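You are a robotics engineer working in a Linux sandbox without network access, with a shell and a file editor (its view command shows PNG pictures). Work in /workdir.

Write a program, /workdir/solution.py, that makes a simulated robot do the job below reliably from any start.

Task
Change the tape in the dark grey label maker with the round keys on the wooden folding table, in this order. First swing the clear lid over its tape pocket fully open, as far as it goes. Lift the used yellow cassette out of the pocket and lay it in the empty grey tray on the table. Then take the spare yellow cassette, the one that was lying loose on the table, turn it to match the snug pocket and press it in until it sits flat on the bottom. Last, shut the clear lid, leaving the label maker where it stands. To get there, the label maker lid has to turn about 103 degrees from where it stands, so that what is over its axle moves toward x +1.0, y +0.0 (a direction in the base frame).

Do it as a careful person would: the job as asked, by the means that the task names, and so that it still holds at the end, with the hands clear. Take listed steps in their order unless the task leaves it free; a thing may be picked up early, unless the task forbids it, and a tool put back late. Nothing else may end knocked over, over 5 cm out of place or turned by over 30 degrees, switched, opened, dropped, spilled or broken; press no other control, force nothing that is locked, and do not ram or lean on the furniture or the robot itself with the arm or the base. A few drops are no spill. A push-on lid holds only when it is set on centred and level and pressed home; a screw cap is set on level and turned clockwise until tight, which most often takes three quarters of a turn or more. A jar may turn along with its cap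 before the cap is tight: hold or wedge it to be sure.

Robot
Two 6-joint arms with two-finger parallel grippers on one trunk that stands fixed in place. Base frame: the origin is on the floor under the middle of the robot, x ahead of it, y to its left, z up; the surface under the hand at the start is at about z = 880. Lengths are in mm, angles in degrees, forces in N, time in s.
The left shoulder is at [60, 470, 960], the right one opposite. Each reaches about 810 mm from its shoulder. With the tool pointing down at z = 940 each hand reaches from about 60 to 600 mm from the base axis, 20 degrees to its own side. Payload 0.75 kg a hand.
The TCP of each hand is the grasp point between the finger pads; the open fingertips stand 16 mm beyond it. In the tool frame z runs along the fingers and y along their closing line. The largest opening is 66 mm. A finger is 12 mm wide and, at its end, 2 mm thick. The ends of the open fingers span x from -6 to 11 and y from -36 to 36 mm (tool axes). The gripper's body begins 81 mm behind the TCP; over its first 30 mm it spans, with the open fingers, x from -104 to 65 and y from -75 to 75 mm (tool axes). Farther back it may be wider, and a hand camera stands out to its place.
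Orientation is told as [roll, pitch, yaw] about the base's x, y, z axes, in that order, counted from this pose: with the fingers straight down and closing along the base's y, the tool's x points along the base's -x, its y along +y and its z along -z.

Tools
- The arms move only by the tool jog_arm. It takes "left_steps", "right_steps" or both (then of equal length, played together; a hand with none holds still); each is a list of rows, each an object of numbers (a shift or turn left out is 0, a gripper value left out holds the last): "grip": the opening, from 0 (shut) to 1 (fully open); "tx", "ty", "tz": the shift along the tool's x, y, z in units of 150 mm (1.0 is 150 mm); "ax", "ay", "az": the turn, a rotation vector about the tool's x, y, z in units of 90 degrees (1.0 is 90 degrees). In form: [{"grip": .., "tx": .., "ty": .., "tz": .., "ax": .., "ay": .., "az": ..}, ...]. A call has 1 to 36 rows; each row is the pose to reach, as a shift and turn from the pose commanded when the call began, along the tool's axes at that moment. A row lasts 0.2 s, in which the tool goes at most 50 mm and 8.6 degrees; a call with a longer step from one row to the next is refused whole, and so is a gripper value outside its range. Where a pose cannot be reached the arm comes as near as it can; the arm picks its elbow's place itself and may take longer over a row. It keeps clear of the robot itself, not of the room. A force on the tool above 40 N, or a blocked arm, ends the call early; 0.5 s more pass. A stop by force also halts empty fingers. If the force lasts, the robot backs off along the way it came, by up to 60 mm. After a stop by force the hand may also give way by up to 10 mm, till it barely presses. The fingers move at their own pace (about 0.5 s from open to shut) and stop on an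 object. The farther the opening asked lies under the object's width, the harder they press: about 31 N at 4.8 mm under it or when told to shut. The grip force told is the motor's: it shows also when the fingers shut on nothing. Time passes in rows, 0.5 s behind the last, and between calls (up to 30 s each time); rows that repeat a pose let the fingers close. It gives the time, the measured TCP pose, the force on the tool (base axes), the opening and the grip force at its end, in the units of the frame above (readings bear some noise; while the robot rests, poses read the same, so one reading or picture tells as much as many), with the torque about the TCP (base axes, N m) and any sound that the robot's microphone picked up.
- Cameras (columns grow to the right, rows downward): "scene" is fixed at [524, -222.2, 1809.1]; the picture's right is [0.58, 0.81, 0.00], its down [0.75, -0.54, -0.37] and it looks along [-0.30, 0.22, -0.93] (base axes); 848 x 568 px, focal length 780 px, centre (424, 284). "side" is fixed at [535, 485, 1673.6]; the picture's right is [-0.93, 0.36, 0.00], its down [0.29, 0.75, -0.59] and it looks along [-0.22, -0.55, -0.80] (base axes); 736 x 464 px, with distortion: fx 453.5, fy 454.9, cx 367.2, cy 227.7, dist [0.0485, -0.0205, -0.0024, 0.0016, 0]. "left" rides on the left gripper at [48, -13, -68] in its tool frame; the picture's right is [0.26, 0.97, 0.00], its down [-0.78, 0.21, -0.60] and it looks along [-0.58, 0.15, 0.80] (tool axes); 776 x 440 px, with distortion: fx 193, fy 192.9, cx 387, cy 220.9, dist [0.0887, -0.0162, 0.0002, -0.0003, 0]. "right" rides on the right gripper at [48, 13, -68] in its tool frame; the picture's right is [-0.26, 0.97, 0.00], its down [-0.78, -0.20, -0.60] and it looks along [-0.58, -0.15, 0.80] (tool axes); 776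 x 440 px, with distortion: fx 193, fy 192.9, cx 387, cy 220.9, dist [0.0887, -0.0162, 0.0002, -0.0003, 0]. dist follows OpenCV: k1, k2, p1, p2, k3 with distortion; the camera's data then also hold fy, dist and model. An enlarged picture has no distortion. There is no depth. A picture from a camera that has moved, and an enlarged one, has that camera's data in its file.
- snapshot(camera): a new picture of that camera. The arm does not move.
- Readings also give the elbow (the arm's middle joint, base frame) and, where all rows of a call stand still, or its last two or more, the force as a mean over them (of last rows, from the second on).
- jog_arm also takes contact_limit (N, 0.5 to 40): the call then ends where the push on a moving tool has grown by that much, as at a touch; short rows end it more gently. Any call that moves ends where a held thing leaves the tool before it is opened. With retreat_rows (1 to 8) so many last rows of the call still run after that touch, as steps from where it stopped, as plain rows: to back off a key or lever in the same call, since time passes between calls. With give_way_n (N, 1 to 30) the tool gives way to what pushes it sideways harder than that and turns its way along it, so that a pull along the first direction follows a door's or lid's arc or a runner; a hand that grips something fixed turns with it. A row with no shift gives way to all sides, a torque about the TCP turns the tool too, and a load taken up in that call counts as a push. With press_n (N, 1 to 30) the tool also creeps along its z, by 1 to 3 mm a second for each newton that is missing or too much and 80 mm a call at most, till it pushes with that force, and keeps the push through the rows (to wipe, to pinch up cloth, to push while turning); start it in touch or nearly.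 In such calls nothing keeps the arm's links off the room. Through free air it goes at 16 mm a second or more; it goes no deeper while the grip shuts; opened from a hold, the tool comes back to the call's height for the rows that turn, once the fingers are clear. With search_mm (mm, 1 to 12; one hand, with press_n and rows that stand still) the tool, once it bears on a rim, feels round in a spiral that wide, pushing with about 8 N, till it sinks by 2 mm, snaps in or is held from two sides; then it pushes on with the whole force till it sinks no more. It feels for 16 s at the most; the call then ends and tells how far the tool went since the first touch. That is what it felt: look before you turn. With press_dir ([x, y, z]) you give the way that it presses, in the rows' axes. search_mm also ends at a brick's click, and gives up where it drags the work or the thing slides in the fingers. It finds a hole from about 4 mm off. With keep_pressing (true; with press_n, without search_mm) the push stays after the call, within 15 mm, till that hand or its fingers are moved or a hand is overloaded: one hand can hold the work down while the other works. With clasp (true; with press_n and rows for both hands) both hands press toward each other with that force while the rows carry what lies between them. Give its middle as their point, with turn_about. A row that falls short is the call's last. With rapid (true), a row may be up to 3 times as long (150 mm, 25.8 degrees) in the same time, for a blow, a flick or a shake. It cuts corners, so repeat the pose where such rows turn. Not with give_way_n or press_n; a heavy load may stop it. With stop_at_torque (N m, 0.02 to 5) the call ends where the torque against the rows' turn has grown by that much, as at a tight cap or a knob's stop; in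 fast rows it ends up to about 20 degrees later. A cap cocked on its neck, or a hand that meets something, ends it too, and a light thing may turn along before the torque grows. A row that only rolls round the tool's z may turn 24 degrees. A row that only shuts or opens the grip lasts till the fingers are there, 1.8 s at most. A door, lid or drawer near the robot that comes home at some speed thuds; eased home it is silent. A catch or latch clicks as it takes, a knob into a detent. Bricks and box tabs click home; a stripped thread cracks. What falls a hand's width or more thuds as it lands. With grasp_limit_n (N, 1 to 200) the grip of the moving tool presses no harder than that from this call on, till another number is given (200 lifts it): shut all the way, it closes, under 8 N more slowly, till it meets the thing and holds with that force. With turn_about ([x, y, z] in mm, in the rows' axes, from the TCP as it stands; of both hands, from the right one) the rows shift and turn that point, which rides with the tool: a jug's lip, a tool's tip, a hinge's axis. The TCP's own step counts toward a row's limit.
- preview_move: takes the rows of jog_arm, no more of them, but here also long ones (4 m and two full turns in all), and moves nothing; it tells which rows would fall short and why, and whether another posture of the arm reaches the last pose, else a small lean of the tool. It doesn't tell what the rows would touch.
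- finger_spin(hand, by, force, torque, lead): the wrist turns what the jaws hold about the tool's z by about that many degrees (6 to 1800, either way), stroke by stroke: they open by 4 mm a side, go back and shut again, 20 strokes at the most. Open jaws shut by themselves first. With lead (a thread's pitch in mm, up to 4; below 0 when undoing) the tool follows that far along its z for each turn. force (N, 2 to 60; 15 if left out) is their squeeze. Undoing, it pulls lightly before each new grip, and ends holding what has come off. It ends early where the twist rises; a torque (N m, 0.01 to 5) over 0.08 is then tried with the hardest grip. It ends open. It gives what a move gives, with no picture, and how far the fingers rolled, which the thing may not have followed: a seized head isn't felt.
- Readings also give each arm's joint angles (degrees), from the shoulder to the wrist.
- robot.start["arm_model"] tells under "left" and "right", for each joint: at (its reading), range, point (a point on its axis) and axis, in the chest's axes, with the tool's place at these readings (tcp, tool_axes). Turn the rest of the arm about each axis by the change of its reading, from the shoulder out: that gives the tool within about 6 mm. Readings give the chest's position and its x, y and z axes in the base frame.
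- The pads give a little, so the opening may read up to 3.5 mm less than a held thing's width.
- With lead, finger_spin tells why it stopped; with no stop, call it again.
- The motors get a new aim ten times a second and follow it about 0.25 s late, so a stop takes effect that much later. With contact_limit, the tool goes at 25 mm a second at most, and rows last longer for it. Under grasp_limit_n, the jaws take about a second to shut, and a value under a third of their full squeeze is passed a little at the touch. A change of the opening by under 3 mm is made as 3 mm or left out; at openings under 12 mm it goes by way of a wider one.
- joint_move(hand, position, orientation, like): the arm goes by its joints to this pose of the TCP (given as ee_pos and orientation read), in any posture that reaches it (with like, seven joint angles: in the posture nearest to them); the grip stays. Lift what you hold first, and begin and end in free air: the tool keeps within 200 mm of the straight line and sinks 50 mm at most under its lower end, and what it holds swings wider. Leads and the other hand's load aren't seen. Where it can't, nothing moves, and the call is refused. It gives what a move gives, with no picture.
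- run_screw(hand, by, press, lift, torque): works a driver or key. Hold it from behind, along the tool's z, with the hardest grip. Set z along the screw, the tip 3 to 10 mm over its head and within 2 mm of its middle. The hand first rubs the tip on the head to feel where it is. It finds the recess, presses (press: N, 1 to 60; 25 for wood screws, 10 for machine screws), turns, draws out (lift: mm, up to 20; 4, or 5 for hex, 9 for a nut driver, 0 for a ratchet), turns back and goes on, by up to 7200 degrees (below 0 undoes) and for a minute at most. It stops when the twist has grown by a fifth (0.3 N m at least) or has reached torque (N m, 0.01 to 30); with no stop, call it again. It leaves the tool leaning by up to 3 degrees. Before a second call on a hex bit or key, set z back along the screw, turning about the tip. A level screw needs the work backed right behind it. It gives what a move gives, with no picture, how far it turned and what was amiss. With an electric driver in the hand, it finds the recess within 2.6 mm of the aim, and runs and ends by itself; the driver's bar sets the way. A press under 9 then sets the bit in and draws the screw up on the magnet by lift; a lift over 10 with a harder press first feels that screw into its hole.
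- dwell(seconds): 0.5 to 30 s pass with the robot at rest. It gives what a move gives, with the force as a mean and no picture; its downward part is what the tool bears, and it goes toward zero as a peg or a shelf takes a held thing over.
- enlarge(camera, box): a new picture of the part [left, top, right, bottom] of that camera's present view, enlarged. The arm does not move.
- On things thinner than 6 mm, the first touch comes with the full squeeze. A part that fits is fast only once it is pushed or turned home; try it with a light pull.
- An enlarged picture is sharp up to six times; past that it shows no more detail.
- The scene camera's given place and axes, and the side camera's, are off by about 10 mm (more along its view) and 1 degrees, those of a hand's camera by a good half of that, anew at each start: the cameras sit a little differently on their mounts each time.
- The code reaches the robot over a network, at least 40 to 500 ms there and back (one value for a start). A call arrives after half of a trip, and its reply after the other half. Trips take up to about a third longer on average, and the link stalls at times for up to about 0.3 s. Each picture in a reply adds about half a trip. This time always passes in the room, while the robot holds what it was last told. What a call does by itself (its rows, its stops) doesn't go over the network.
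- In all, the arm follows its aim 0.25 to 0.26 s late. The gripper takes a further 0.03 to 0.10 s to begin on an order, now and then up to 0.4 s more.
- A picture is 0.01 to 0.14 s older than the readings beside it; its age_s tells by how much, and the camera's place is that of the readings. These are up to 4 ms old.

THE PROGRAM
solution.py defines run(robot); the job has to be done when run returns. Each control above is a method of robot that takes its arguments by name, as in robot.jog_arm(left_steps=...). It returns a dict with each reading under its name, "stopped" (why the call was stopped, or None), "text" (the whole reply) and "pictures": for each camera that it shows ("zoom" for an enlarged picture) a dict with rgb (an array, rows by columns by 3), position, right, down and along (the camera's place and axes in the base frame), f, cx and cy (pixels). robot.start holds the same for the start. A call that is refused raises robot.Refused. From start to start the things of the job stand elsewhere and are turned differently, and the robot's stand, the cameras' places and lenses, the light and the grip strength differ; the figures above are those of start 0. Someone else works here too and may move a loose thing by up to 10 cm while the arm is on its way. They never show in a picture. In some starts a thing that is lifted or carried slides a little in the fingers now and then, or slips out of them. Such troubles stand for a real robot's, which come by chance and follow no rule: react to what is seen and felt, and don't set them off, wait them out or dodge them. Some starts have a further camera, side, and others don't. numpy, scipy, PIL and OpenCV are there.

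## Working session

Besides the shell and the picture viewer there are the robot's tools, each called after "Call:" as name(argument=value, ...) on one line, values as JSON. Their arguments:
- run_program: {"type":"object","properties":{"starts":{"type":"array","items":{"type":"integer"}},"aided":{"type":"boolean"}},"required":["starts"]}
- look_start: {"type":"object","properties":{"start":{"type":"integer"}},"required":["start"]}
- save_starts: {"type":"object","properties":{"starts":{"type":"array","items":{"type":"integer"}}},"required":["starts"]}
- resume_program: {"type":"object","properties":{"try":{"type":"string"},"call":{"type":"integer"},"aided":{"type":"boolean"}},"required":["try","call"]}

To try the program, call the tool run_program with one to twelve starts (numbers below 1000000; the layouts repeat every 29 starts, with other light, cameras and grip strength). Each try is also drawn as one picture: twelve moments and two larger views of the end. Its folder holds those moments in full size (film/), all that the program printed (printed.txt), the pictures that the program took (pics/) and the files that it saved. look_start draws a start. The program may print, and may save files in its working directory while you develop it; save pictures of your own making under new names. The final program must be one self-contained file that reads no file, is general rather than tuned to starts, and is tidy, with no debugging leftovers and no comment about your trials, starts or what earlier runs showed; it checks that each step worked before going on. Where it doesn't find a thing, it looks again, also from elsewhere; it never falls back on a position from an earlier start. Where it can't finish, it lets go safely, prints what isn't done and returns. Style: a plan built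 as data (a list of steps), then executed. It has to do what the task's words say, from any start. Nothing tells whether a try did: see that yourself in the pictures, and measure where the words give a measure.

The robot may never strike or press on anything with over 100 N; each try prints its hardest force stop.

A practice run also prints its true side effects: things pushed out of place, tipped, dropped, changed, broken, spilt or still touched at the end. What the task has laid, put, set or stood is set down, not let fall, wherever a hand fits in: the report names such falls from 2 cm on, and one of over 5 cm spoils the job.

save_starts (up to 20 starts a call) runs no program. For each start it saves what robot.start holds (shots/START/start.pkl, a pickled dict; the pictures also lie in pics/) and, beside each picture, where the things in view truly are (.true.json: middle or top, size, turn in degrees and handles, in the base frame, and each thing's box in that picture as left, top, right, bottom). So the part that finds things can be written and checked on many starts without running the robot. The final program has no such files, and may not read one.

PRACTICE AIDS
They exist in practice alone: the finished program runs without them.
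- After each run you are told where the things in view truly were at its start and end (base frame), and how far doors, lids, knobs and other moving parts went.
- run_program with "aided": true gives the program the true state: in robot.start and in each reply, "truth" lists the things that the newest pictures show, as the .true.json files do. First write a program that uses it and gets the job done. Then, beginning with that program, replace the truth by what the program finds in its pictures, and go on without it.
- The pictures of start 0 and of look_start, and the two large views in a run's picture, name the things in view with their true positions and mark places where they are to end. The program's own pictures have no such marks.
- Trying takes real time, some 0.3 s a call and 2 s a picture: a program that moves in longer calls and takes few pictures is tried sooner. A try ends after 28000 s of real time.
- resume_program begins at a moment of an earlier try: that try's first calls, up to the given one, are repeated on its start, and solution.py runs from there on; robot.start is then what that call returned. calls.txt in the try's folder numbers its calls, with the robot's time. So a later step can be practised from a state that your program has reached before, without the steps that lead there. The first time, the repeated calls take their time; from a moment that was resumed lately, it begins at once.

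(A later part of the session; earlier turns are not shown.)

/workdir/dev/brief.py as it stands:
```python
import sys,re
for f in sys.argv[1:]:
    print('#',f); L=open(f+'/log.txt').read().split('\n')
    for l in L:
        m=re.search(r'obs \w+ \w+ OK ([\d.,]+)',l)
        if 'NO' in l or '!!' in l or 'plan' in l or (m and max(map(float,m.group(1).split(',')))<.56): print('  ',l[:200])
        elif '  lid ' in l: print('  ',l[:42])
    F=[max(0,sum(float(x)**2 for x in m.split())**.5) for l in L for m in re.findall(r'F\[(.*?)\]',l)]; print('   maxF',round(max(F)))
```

Call:
run_program(starts=[35,45,47,29,33,38], aided=true)

```text
start 35: the program ran to its end; ended at 234 s after 166 calls; force stops 0; side effects: none; picture: runs/015_start35/film.png
truly, at the start (base frame, mm): label maker lid middle [508.0, 50.0, 925.0], turned to -0.0 degrees (shut 0.0, open 105.0); label tape cassette middle [510.0, 50.0, 905.0], turned -90.0 degrees; odds and ends tray middle [378.0, -253.0, 895.0], turned 157.0 degrees; spare tape cassette middle [481.0, 174.0, 889.0], turned 154.0 degrees; label maker tape bay top [510.0, 50.0, 896.0], turned -90.0 degrees; label maker power key middle [372.0, 85.0, 923.0], slid to -0.0 (shut 0.0, open 4.0); label maker socks key middle [407.0, 90.0, 923.0], slid to -0.0 (shut 0.0, open 4.0); label maker towels key middle [407.0, 50.0, 923.0], slid to -0.0 (shut 0.0, open 4.0); label maker print key middle [372.0, 15.0, 923.0], slid to -0.0 (shut 0.0, open 4.0); label maker sheets key middle [407.0, 10.0, 923.0], slid to -0.0 (shut 0.0, open 4.0); label maker middle [450.0, 10.0, 900.0], turned -90.0 degrees; stain brush middle [570.0, 240.0, 897.0], turned -80.0 degrees; sponge middle [570.0, 370.0, 896.0]; yellow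 dishcloth middle [393.0, -452.0, 881.0], its own corners [[299.0, -358.0, 881.0], [286.0, -526.0, 881.0], [482.0, -542.0, 883.0], [496.0, -375.0, 881.0]], 100% lying open; label maker cord middle [660.0, 62.0, 890.0]; label maker plug middle [690.0, 175.0, 894.0], turned 0.0 degrees
truly, at the end (base frame, mm): label maker lid middle [509.0, 49.0, 925.0], turned to -0.0 degrees (shut 0.0, open 105.0); label tape cassette middle [378.0, -251.0, 893.0], turned -143.0 degrees; odds and ends tray middle [378.0, -253.0, 895.0], turned 157.0 degrees; spare tape cassette middle [515.0, 47.0, 905.0], turned 88.0 degrees; label maker tape bay top [511.0, 49.0, 896.0], turned -91.0 degrees; label maker power key middle [374.0, 86.0, 923.0], slid to -0.0 (shut 0.0, open 4.0); label maker socks key middle [409.0, 91.0, 923.0], slid to -0.0 (shut 0.0, open 4.0); yellow dishcloth middle [393.0, -452.0, 881.0], its own corners [[299.0, -358.0, 881.0], [286.0, -526.0, 881.0], [482.0, -542.0, 883.0], [496.0, -375.0, 881.0]], 100% lying open; label maker towels key middle [408.0, 51.0, 923.0], slid to -0.0 (shut 0.0, open 4.0); label maker print key middle [372.0, 16.0, 923.0], slid to -0.0 (shut 0.0, open 4.0); label maker sheets key middle [407.0, 11.0, 923.0], slid to -0.0 (shut 0.0, open 4.0); label maker middle [450.0, 10.0, 900.0], turned -91.0 degrees; stain brush middle [570.0, 240.0, 897.0], turned -80.0 degrees
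truly, parts that move: label maker lid turns from 0 (shut) to 105 (open) degrees: -0 at the start, -0 to 105 on the way, -0 at the end; label maker power key slides from 0 (shut) to 4 (open) mm: -0 at the start, -0 to -0 on the way, -0 at the end; label maker socks key slides from 0 (shut) to 4 (open) mm: -0 at the start, -0 to -0 on the way, -0 at the end; label maker towels key slides from 0 (shut) to 4 (open) mm: -0 at the start, -0 to -0 on the way, -0 at the end; label maker print key slides from 0 (shut) to 4 (open) mm: -0 at the start, -0 to -0 on the way, -0 at the end; label maker sheets key slides from 0 (shut) to 4 (open) mm: -0 at the start, -0 to -0 on the way, -0 at the end; kitchen scale tare button slides from 0 (shut) to 2 (open) mm: -0 at the start, -0 to -0 on the way, -0 at the end; sock drawer slides from 0 (shut) to 336 (open) mm: -0 at the start, -0 to -0 on the way, -0 at the end
The tape is changed and the lid is shut.

start 45: the program ran to its end; ended at 212 s after 157 calls; force stops 0; side effects: none; picture: runs/015_start45/film.png
truly, at the start (base frame, mm): label maker lid middle [508.0, 0.0, 925.0], turned to -0.0 degrees (shut 0.0, open 105.0); label tape cassette middle [510.0, 0.0, 905.0], turned -90.0 degrees; odds and ends tray middle [414.0, -286.0, 895.0], turned -88.0 degrees; spare tape cassette middle [357.0, 153.0, 889.0], turned 148.0 degrees; label maker tape bay top [510.0, 0.0, 896.0], turned -90.0 degrees; label maker power key middle [372.0, 35.0, 923.0], slid to -0.0 (shut 0.0, open 4.0); label maker socks key middle [407.0, 40.0, 923.0], slid to -0.0 (shut 0.0, open 4.0); label maker print key middle [372.0, -35.0, 923.0], slid to -0.0 (shut 0.0, open 4.0); label maker towels key middle [407.0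, 0.0, 923.0], slid to -0.0 (shut 0.0, open 4.0); label maker sheets key middle [407.0, -40.0, 923.0], slid to -0.0 (shut 0.0, open 4.0); label maker middle [450.0, -40.0, 900.0], turned -90.0 degrees; stain brush middle [570.0, 190.0, 897.0], turned -80.0 degrees; yellow dishcloth middle [393.0, -502.0, 881.0], its own corners [[299.0, -408.0, 881.0], [286.0, -576.0, 881.0], [482.0, -592.0, 883.0], [496.0, -425.0, 881.0]], 100% lying open; kitchen scale tare button middle [564.0, -435.0, 899.0], slid to -0.0 (shut 0.0, open 2.0); sponge middle [570.0, 320.0, 896.0]; label maker cord middle [660.0, 12.0, 890.0]
truly, at the end (base frame, mm): label maker lid middle [507.0, -2.0, 925.0], turned to -0.0 degrees (shut 0.0, open 105.0); label tape cassette middle [416.0, -285.0, 893.0], turned -148.0 degrees; odds and ends tray middle [414.0, -286.0, 895.0], turned -88.0 degrees; spare tape cassette middle [509.0, -6.0, 905.0], turned 88.0 degrees; label maker tape bay top [509.0, -2.0, 896.0], turned -91.0 degrees; label maker power key middle [372.0, 35.0, 923.0], slid to -0.0 (shut 0.0, open 4.0); label maker print key middle [371.0, -35.0, 923.0], slid to -0.0 (shut 0.0, open 4.0); label maker sheets key middle [406.0, -40.0, 923.0], slid to -0.0 (shut 0.0, open 4.0); label maker socks key middle [407.0, 40.0, 923.0], slid to -0.0 (shut 0.0, open 4.0); yellow dishcloth middle [393.0, -502.0, 881.0], its own corners [[299.0, -408.0, 881.0], [286.0, -576.0, 881.0], [482.0, -592.0, 883.0], [496.0, -425.0, 881.0]], 100% lying open; label maker towels key middle [407.0, 0.0, 923.0], slid to -0.0 (shut 0.0, open 4.0); label maker middle [449.0, -41.0, 900.0], turned -91.0 degrees
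truly, parts that move: label maker lid turns from 0 (shut) to 105 (open) degrees: -0 at the start, -0 to 105 on the way, -0 at the end; label maker power key slides from 0 (shut) to 4 (open) mm: -0 at the start, -0 to -0 on the way, -0 at the end; label maker socks key slides from 0 (shut) to 4 (open) mm: -0 at the start, -0 to -0 on the way, -0 at the end; label maker print key slides from 0 (shut) to 4 (open) mm: -0 at the start, -0 to -0 on the way, -0 at the end; label maker towels key slides from 0 (shut) to 4 (open) mm: -0 at the start, -0 to -0 on the way, -0 at the end; label maker sheets key slides from 0 (shut) to 4 (open) mm: -0 at the start, -0 to -0 on the way, -0 at the end; kitchen scale tare button slides from 0 (shut) to 2 (open) mm: -0 at the start, -0 to -0 on the way, -0 at the end; clothes peg leg turns from 0 (shut) to 22 (open) degrees: -0 at the start, -0 to -0 on the way, -0 at the end
The tape is changed and the lid is shut.

start 47: the program ran to its end; ended at 272 s after 192 calls; force stops 0; side effects: none; picture: runs/015_start47/film.png
truly, at the start (base frame, mm): label maker lid middle [458.0, 0.0, 925.0], turned to -0.0 degrees (shut 0.0, open 105.0); label tape cassette middle [460.0, 0.0, 905.0], turned -90.0 degrees; odds and ends tray middle [344.0, -297.0, 895.0], turned 75.0 degrees; spare tape cassette middle [357.0, 127.0, 889.0], turned -33.0 degrees; label maker tape bay top [460.0, 0.0, 896.0], turned -90.0 degrees; label maker power key middle [322.0, 35.0, 923.0], slid to -0.0 (shut 0.0, open 4.0); label maker socks key middle [357.0, 40.0, 923.0], slid to -0.0 (shut 0.0, open 4.0); label maker print key middle [322.0, -35.0, 923.0], slid to -0.0 (shut 0.0, open 4.0); label maker towels key middle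 [357.0, 0.0, 923.0], slid to -0.0 (shut 0.0, open 4.0); label maker sheets key middle [357.0, -40.0, 923.0], slid to -0.0 (shut 0.0, open 4.0); label maker middle [400.0, -40.0, 900.0], turned -90.0 degrees; stain brush middle [520.0, 190.0, 897.0], turned -80.0 degrees; sponge middle [520.0, 320.0, 896.0]; label maker cord middle [610.0, 12.0, 890.0]; label maker plug middle [640.0, 125.0, 894.0], turned 0.0 degrees; brass door key middle [635.0, 195.0, 881.0], turned -70.0 degrees
truly, at the end (base frame, mm): label maker lid middle [457.0, -2.0, 925.0], turned to -0.0 degrees (shut 0.0, open 105.0); label tape cassette middle [344.0, -298.0, 893.0], turned -165.0 degrees; odds and ends tray middle [344.0, -297.0, 895.0], turned 75.0 degrees; spare tape cassette middle [456.0, -7.0, 905.0], turned 89.0 degrees; label maker tape bay top [459.0, -2.0, 896.0], turned -91.0 degrees; label maker print key middle [321.0, -36.0, 923.0], slid to -0.0 (shut 0.0, open 4.0); label maker power key middle [321.0, 34.0, 923.0], slid to -0.0 (shut 0.0, open 4.0); label maker sheets key middle [355.0, -41.0, 923.0], slid to -0.0 (shut 0.0, open 4.0); label maker socks key middle [356.0, 39.0, 923.0], slid to -0.0 (shut 0.0, open 4.0); yellow dishcloth middle [343.0, -502.0, 881.0], its own corners [[249.0, -408.0, 881.0], [236.0, -576.0, 881.0], [432.0, -592.0, 883.0], [446.0, -425.0, 881.0]], 100% lying open; label maker towels key middle [356.0, -1.0, 923.0], slid to -0.0 (shut 0.0, open 4.0); label maker middle [398.0, -41.0, 900.0], turned -91.0 degrees; sponge middle [520.0, 320.0, 896.0]; stain brush middle [520.0, 190.0, 897.0], turned -80.0 degrees; kitchen scale tare button middle [514.0, -435.0, 899.0], slid to -0.0 (shut 0.0, open 2.0)
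truly, parts that move: label maker lid turns from 0 (shut) to 105 (open) degrees: -0 at the start, -0 to 105 on the way, -0 at the end; label maker power key slides from 0 (shut) to 4 (open) mm: -0 at the start, -0 to -0 on the way, -0 at the end; label maker socks key slides from 0 (shut) to 4 (open) mm: -0 at the start, -0 to -0 on the way, -0 at the end; label maker print key slides from 0 (shut) to 4 (open) mm: -0 at the start, -0 to -0 on the way, -0 at the end; label maker towels key slides from 0 (shut) to 4 (open) mm: -0 at the start, -0 to -0 on the way, -0 at the end; label maker sheets key slides from 0 (shut) to 4 (open) mm: -0 at the start, -0 to -0 on the way, -0 at the end; kitchen scale tare button slides from 0 (shut) to 2 (open) mm: -0 at the start, -0 to -0 on the way, -0 at the end; sock drawer slides from 0 (shut) to 336 (open) mm: -0 at the start, -0 to -0 on the way, -0 at the end
lay the used cassette in the tray: the right hand does not see the tray where it was
The tape is changed and the lid is shut.

start 29: the program ran to its end; ended at 360 s after 253 calls; force stops 0; side effects: none; picture: runs/015_start29/film.png
truly, at the start (base frame, mm): label maker lid middle [458.0, 100.0, 925.0], turned to -0.0 degrees (shut 0.0, open 105.0); label tape cassette middle [460.0, 100.0, 905.0], turned -90.0 degrees; odds and ends tray middle [311.0, -193.0, 895.0], turned -128.0 degrees; spare tape cassette middle [398.0, 282.0, 889.0], turned -17.0 degrees; label maker tape bay top [460.0, 100.0, 896.0], turned -90.0 degrees; label maker power key middle [322.0, 135.0, 923.0], slid to -0.0 (shut 0.0, open 4.0); label maker socks key middle [357.0, 140.0, 923.0], slid to -0.0 (shut 0.0, open 4.0); label maker towels key middle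 [357.0, 100.0, 923.0], slid to -0.0 (shut 0.0, open 4.0); label maker print key middle [322.0, 65.0, 923.0], slid to -0.0 (shut 0.0, open 4.0); label maker sheets key middle [357.0, 60.0, 923.0], slid to -0.0 (shut 0.0, open 4.0); label maker middle [400.0, 60.0, 900.0], turned -90.0 degrees; stain brush middle [520.0, 290.0, 897.0], turned -80.0 degrees; label maker cord middle [610.0, 112.0, 890.0]; sponge middle [520.0, 420.0, 896.0]; label maker plug middle [640.0, 225.0, 894.0], turned 0.0 degrees; brass door key middle [635.0, 295.0, 881.0], turned -70.0 degrees
truly, at the end (base frame, mm): label maker lid middle [516.0, 97.0, 968.0], turned to 105.0 degrees (shut 0.0, open 105.0); label tape cassette middle [270.0, 53.0, 889.0], turned -92.0 degrees; odds and ends tray middle [311.0, -193.0, 895.0], turned -128.0 degrees; spare tape cassette middle [398.0, 282.0, 889.0], turned -17.0 degrees; label maker tape bay top [463.0, 98.0, 896.0], turned -91.0 degrees; label maker power key middle [326.0, 136.0, 923.0], slid to -0.0 (shut 0.0, open 4.0); label maker socks key middle [361.0, 140.0, 923.0], slid to -0.0 (shut 0.0, open 4.0); label maker towels key middle [360.0, 100.0, 923.0], slid to -0.0 (shut 0.0, open 4.0); label maker print key middle [324.0, 66.0, 923.0], slid to -0.0 (shut 0.0, open 4.0); yellow dishcloth middle [343.0, -402.0, 881.0], its own corners [[249.0, -308.0, 881.0], [236.0, -476.0, 881.0], [432.0, -492.0, 883.0], [446.0, -325.0, 881.0]], 100% lying open; label maker sheets key middle [359.0, 60.0, 923.0], slid to -0.0 (shut 0.0, open 4.0); label maker middle [402.0, 59.0, 900.0], turned -91.0 degrees; stain brush middle [520.0, 290.0, 897.0], turned -80.0 degrees; kitchen scale tare button middle [514.0, -335.0, 899.0], slid to -0.0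 (shut 0.0, open 2.0); sponge middle [520.0, 420.0, 896.0]
truly, parts that move: label maker lid turns from 0 (shut) to 105 (open) degrees: -0 at the start, -0 to 105 on the way, 105 at the end; label maker power key slides from 0 (shut) to 4 (open) mm: -0 at the start, -0 to -0 on the way, -0 at the end; label maker socks key slides from 0 (shut) to 4 (open) mm: -0 at the start, -0 to -0 on the way, -0 at the end; label maker towels key slides from 0 (shut) to 4 (open) mm: -0 at the start, -0 to -0 on the way, -0 at the end; label maker print key slides from 0 (shut) to 4 (open) mm: -0 at the start, -0 to -0 on the way, -0 at the end; label maker sheets key slides from 0 (shut) to 4 (open) mm: -0 at the start, -0 to -0 on the way, -0 at the end; kitchen scale tare button slides from 0 (shut) to 2 (open) mm: -0 at the start, -0 to -0 on the way, -0 at the end; stain kit drawer slides from 0 (shut) to 336 (open) mm: 0 at the start, 0 to 0 on the way, 0 at the end
lay the used cassette in the tray: the left hand does not see the tray where it was
lay the used cassette in the tray: the tray is not to be seen
lay the used cassette in the tray: the tray is not to be seen
lay the used cassette in the tray: the left hand does not see the tray where it was
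putting the used cassette back: the used cassette did not get down to its place
lay the used cassette in the tray: the tray is not to be seen
Not done: lay the used cassette in the tray; put the spare cassette in the pocket; press the spare cassette flat; shut the lid

start 33: the program ran to its end; ended at 253 s after 175 calls; force stops 0; side effects: none; picture: runs/015_start33/film.png
truly, at the start (base frame, mm): label maker lid middle [458.0, 50.0, 925.0], turned to -0.0 degrees (shut 0.0, open 105.0); label tape cassette middle [460.0, 50.0, 905.0], turned -90.0 degrees; odds and ends tray middle [309.0, -247.0, 895.0], turned -168.0 degrees; spare tape cassette middle [387.0, 266.0, 889.0], turned -50.0 degrees; label maker tape bay top [460.0, 50.0, 896.0], turned -90.0 degrees; label maker power key middle [322.0, 85.0, 923.0], slid to -0.0 (shut 0.0, open 4.0); label maker socks key middle [357.0, 90.0, 923.0], slid to -0.0 (shut 0.0, open 4.0); label maker print key middle [322.0, 15.0, 923.0], slid to -0.0 (shut 0.0, open 4.0); label maker towels key middle [357.0, 50.0, 923.0], slid to -0.0 (shut 0.0, open 4.0); label maker sheets key middle [357.0, 10.0, 923.0], slid to -0.0 (shut 0.0, open 4.0); label maker middle [400.0, 10.0, 900.0], turned -90.0 degrees; stain brush middle [520.0, 240.0, 897.0], turned -80.0 degrees; sponge middle [520.0, 370.0, 896.0]; label maker cord middle [610.0, 62.0, 890.0]; label maker plug middle [640.0, 175.0, 894.0], turned 0.0 degrees; brass door key middle [635.0, 245.0, 881.0], turned -70.0 degrees
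truly, at the end (base frame, mm): label maker lid middle [458.0, 49.0, 925.0], turned to -0.0 degrees (shut 0.0, open 105.0); label tape cassette middle [309.0, -246.0, 893.0], turned -139.0 degrees; odds and ends tray middle [309.0, -247.0, 895.0], turned -168.0 degrees; spare tape cassette middle [461.0, 49.0, 905.0], turned -92.0 degrees; label maker tape bay top [460.0, 49.0, 896.0], turned -91.0 degrees; label maker power key middle [322.0, 86.0, 923.0], slid to -0.0 (shut 0.0, open 4.0); label maker socks key middle [358.0, 90.0, 923.0], slid to -0.0 (shut 0.0, open 4.0); label maker towels key middle [357.0, 50.0, 923.0], slid to -0.0 (shut 0.0, open 4.0); yellow dishcloth middle [343.0, -452.0, 881.0], its own corners [[249.0, -358.0, 881.0], [236.0, -526.0, 881.0], [432.0, -542.0, 883.0], [446.0, -375.0, 881.0]], 100% lying open; label maker print key middle [321.0, 16.0, 923.0], slid to -0.0 (shut 0.0, open 4.0); label maker sheets key middle [356.0, 10.0, 923.0], slid to -0.0 (shut 0.0, open 4.0); label maker middle [399.0, 10.0, 900.0], turned -91.0 degrees; stain brush middle [520.0, 240.0, 897.0], turned -80.0 degrees; sponge middle [520.0, 370.0, 896.0]; kitchen scale tare button middle [514.0, -385.0, 899.0], slid to -0.0 (shut 0.0, open 2.0); stain kit drawer middle [447.0, 260.0, 750.0], slid to 0.0 (shut 0.0, open 336.0)
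truly, parts that move: label maker lid turns from 0 (shut) to 105 (open) degrees: -0 at the start, -0 to 105 on the way, -0 at the end; label maker power key slides from 0 (shut) to 4 (open) mm: -0 at the start, -0 to -0 on the way, -0 at the end; label maker socks key slides from 0 (shut) to 4 (open) mm: -0 at the start, -0 to -0 on the way, -0 at the end; label maker print key slides from 0 (shut) to 4 (open) mm: -0 at the start, -0 to -0 on the way, -0 at the end; label maker towels key slides from 0 (shut) to 4 (open) mm: -0 at the start, -0 to -0 on the way, -0 at the end; label maker sheets key slides from 0 (shut) to 4 (open) mm: -0 at the start, -0 to -0 on the way, -0 at the end; kitchen scale tare button slides from 0 (shut) to 2 (open) mm: -0 at the start, -0 to -0 on the way, -0 at the end; stain kit drawer slides from 0 (shut) to 336 (open) mm: 0 at the start, 0 to 0 on the way, 0 at the end
The tape is changed and the lid is shut.

start 38: the program ran to its end; ended at 265 s after 180 calls; force stops 0; side effects: none; picture: runs/015_start38/film.png
truly, at the start (base frame, mm): label maker lid middle [458.0, -50.0, 925.0], turned to -0.0 degrees (shut 0.0, open 105.0); label tape cassette middle [460.0, -50.0, 905.0], turned -90.0 degrees; odds and ends tray middle [326.0, -333.0, 895.0], turned 82.0 degrees; spare tape cassette middle [412.0, 154.0, 889.0], turned -120.0 degrees; label maker tape bay top [460.0, -50.0, 896.0], turned -90.0 degrees; label maker power key middle [322.0, -15.0, 923.0], slid to -0.0 (shut 0.0, open 4.0); label maker socks key middle [357.0, -10.0, 923.0], slid to -0.0 (shut 0.0, open 4.0); label maker print key middle [322.0, -85.0, 923.0], slid to -0.0 (shut 0.0, open 4.0); label maker sheets key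 middle [357.0, -90.0, 923.0], slid to -0.0 (shut 0.0, open 4.0); label maker towels key middle [357.0, -50.0, 923.0], slid to -0.0 (shut 0.0, open 4.0); label maker middle [400.0, -90.0, 900.0], turned -90.0 degrees; stain brush middle [520.0, 140.0, 897.0], turned -80.0 degrees; sponge middle [520.0, 270.0, 896.0]; kitchen scale tare button middle [514.0, -485.0, 899.0], slid to -0.0 (shut 0.0, open 2.0); yellow dishcloth middle [343.0, -552.0, 881.0], its own corners [[249.0, -458.0, 881.0], [236.0, -626.0, 881.0], [432.0, -642.0, 883.0], [446.0, -475.0, 881.0]], 100% lying open; label maker cord middle [610.0, -38.0, 890.0]
truly, at the end (base frame, mm): label maker lid middle [457.0, -51.0, 925.0], turned to -0.0 degrees (shut 0.0, open 105.0); label tape cassette middle [328.0, -332.0, 893.0], turned -129.0 degrees; odds and ends tray middle [325.0, -333.0, 895.0], turned 81.0 degrees; spare tape cassette middle [461.0, -50.0, 905.0], turned -89.0 degrees; label maker tape bay top [460.0, -51.0, 896.0], turned -90.0 degrees; label maker print key middle [322.0, -86.0, 923.0], slid to -0.0 (shut 0.0, open 4.0); label maker sheets key middle [357.0, -91.0, 923.0], slid to -0.0 (shut 0.0, open 4.0); label maker towels key middle [357.0, -51.0, 923.0], slid to -0.0 (shut 0.0, open 4.0); label maker power key middle [322.0, -16.0, 923.0], slid to -0.0 (shut 0.0, open 4.0); label maker socks key middle [357.0, -11.0, 923.0], slid to -0.0 (shut 0.0, open 4.0); label maker middle [400.0, -91.0, 900.0], turned -90.0 degrees; yellow dishcloth middle [343.0, -552.0, 881.0], its own corners [[249.0, -458.0, 881.0], [236.0, -626.0, 881.0], [432.0, -642.0, 883.0], [446.0, -475.0, 881.0]], 100% lying open; sponge middle [520.0, 270.0, 896.0]; stain brush middle [520.0, 140.0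, 897.0], turned -80.0 degrees; sock drawer middle [447.0, -280.0, 750.0], slid to -0.0 (shut 0.0, open 336.0)
truly, parts that move: label maker lid turns from 0 (shut) to 105 (open) degrees: -0 at the start, -0 to 105 on the way, -0 at the end; label maker power key slides from 0 (shut) to 4 (open) mm: -0 at the start, -0 to -0 on the way, -0 at the end; label maker socks key slides from 0 (shut) to 4 (open) mm: -0 at the start, -0 to -0 on the way, -0 at the end; label maker print key slides from 0 (shut) to 4 (open) mm: -0 at the start, -0 to -0 on the way, -0 at the end; label maker sheets key slides from 0 (shut) to 4 (open) mm: -0 at the start, -0 to -0 on the way, -0 at the end; label maker towels key slides from 0 (shut) to 4 (open) mm: -0 at the start, -0 to -0 on the way, -0 at the end; kitchen scale tare button slides from 0 (shut) to 2 (open) mm: -0 at the start, -0 to -0 on the way, -0 at the end; sock drawer slides from 0 (shut) to 336 (open) mm: -0 at the start, -0 to -0 on the way, -0 at the end
The tape is changed and the lid is shut.
```

```bash
cd /workdir/dev && wc -l p1.py p2.py p3.py && python brief.py ../runs/015_start29 ../runs/015_start47
```

```text
  544 p1.py
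  258 p2.py
  463 p3.py
 1265 total
# ../runs/015_start29
   60   lid scene 104.5 | lid 105 bay [462,99
     plan left cost 10.6 head 0 lean 35 spin 0 tray [ 0. 25.  4.] -30
   76   obs left used OK 0.46 [461.5 102.3 930.5] 0.3 t2.4 hold [-0.5  0.  -1.7] [ 0.2 -2.2 -0.2]
   78   obs left tray NO 0.54 [ 311.7 -188.4  882. ] -38.1 t0.1 
   78   obs left tray NO 0.54 [ 311.7 -188.4  882. ] -38.1 t0.1 
   82   obs left tray NO 0.54 [ 311.8 -188.1  882. ] -38.1 t0.0 
   82   obs left tray NO 0.53 [ 311.8 -188.1  882. ] -38.1 t0.0 
   88   obs left used OK 0.49 [463.4 104.9 925.6] -0.1 t0.0 hold [-1.2 -0.2 -2.4] [-0.8  1.1 -1.3]
     plan left cost 11.0 head 0 lean 35 spin 0 tray [ 0. 25.  4.] -30
   112   obs left tray NO 0.55 [ 311.  -188.   882.2] -37.9 t0.0 
   112   obs left tray NO 0.55 [ 311.  -188.   882.2] -37.9 t0.0 
   115   obs side tray NO 0.66 [ 312.  -189.   882.1] -36.0 t0.0 
   119   obs left used OK 0.49 [462.9 103.3 937.1] -2.3 t2.1 hold [ 1.   0.  -0.2] [ 0.1 -2.  -0.5]
   121   obs left used OK 0.48 [463.9 104.  927.2] -2.2 t0.5 hold [ 1.1  0.  -0.6] [ 0.1 -1.7 -0.3]
     plan left cost 9.5 head 0 lean 35 spin 0 tray [ 0. 25.  4.] -30
   141   obs left used OK 0.47 [466.4 102.6 931.9] -2.9 t2.7 hold [ 0.4  0.  -1.3] [ 0.1 -2.8 -0. ]
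   143   obs left tray NO 0.59 [ 311.  -187.7  882.1] -37.8 t0.1 
   143   obs left tray NO 0.59 [ 311.  -187.7  882.1] -37.8 t0.1 
   146   obs side tray NO 0.67 [ 312.  -192.   882.1] -36.0 t0.0 
   152   obs left used OK 0.53 [464.7 102.1 926.1] -3.2 t0.3 hold [-0.1 -0.1 -2.1] [-0.4  0.2 -0.5]
     plan left cost 8.8 head 0 lean 38 spin 0 tray [ 0. 25.  4.] -30
   171   obs left used OK 0.48 [465.5 102.  929.6] -3.9 t2.0 hold [ 2.   0.  -0.2] [ 0.2 -1.6 -0. ]
   173   obs left tray NO 0.65 [ 310.4 -187.8  882.3] -37.8 t0.2 
   173   obs left tray NO 0.64 [ 310.4 -187.8  882.3] -37.8 t0.2 
   177   obs left tray NO 0.67 [ 310.5 -187.6  882.2] -37.8 t0.0 
   177   obs left tray NO 0.66 [ 310.5 -187.6  882.2] -37.8 t0.0 
   182   obs left used OK 0.49 [466.1 101.1 925.8] -4.4 t0.5 hold [ 1.8 -0.1 -0.5] [-0.2 -0.7 -0.6]
     plan left cost 0.6 head 0 lean 22 spin 0 maker [-195.  -50.    0.] 0
     plan right cost 1.5 head 0 lean 31 spin 0 tray [0. 0. 4.] 0
   237   obs right tray NO 0.63 [ 310.7 -187.8  882.1] -37.8 t0.1 
   237   obs right tray NO 0.63 [ 310.7 -187.8  882.1] -37.8 t0.1 
   maxF 38
# ../runs/015_start47
   60   lid scene 104.5 | lid 105 bay [459,-2
     plan right cost 4.3 head 0 lean 35 spin 0 tray [0. 0. 4.] -30
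   78   obs right used OK 0.52 [459.7  -3.3 928.9] -0.6 t1.2 hold [-1.  -0.   1.6] [-0.1 -0.8  0.1]
   80   obs right tray NO 0.64,0.64 [ 346.6 -299.6  878.6] -15.4 t0.4 
   80   obs right tray NO 0.64,0.64 [ 346.6 -299.6  878.6] -15.4 t0.4 
   84   obs right tray NO 0.66,0.66 [ 346.6 -299.7  878.6] -15.4 t0.2 
   84   obs right tray NO 0.66,0.66 [ 346.6 -299.7  878.6] -15.4 t0.2 
   93   obs right used OK 0.52 [459.7  -6.7 921.7] -0.6 t0.5 hold [-1.   0.   1.6] [-0.1 -1.1  0.1]
     plan right cost 4.0 head 0 lean 31 spin 0 tray [0. 0. 4.] -60
   120   obs right used OK 0.53 [ 341.5 -296.8  921.3] -74.9 t0.3 hold [-0.3  0.3 -1.2] [ 0.4 -1.3  0. ]
     plan left cost 7.3 head 180 lean 31 spin 0 maker [ 0.  0. 16.] 180
   151   obs left maker OK 0.54 [458.9  -4.7 879.5] -0.9 t0.4 
   177   lid scene 104.5 | lid 105 bay [459,-
   190   lid scene None | lid -0 bay [459,-2,
   192   lid side None | lid -0 bay [459,-2,8
   maxF 34
```

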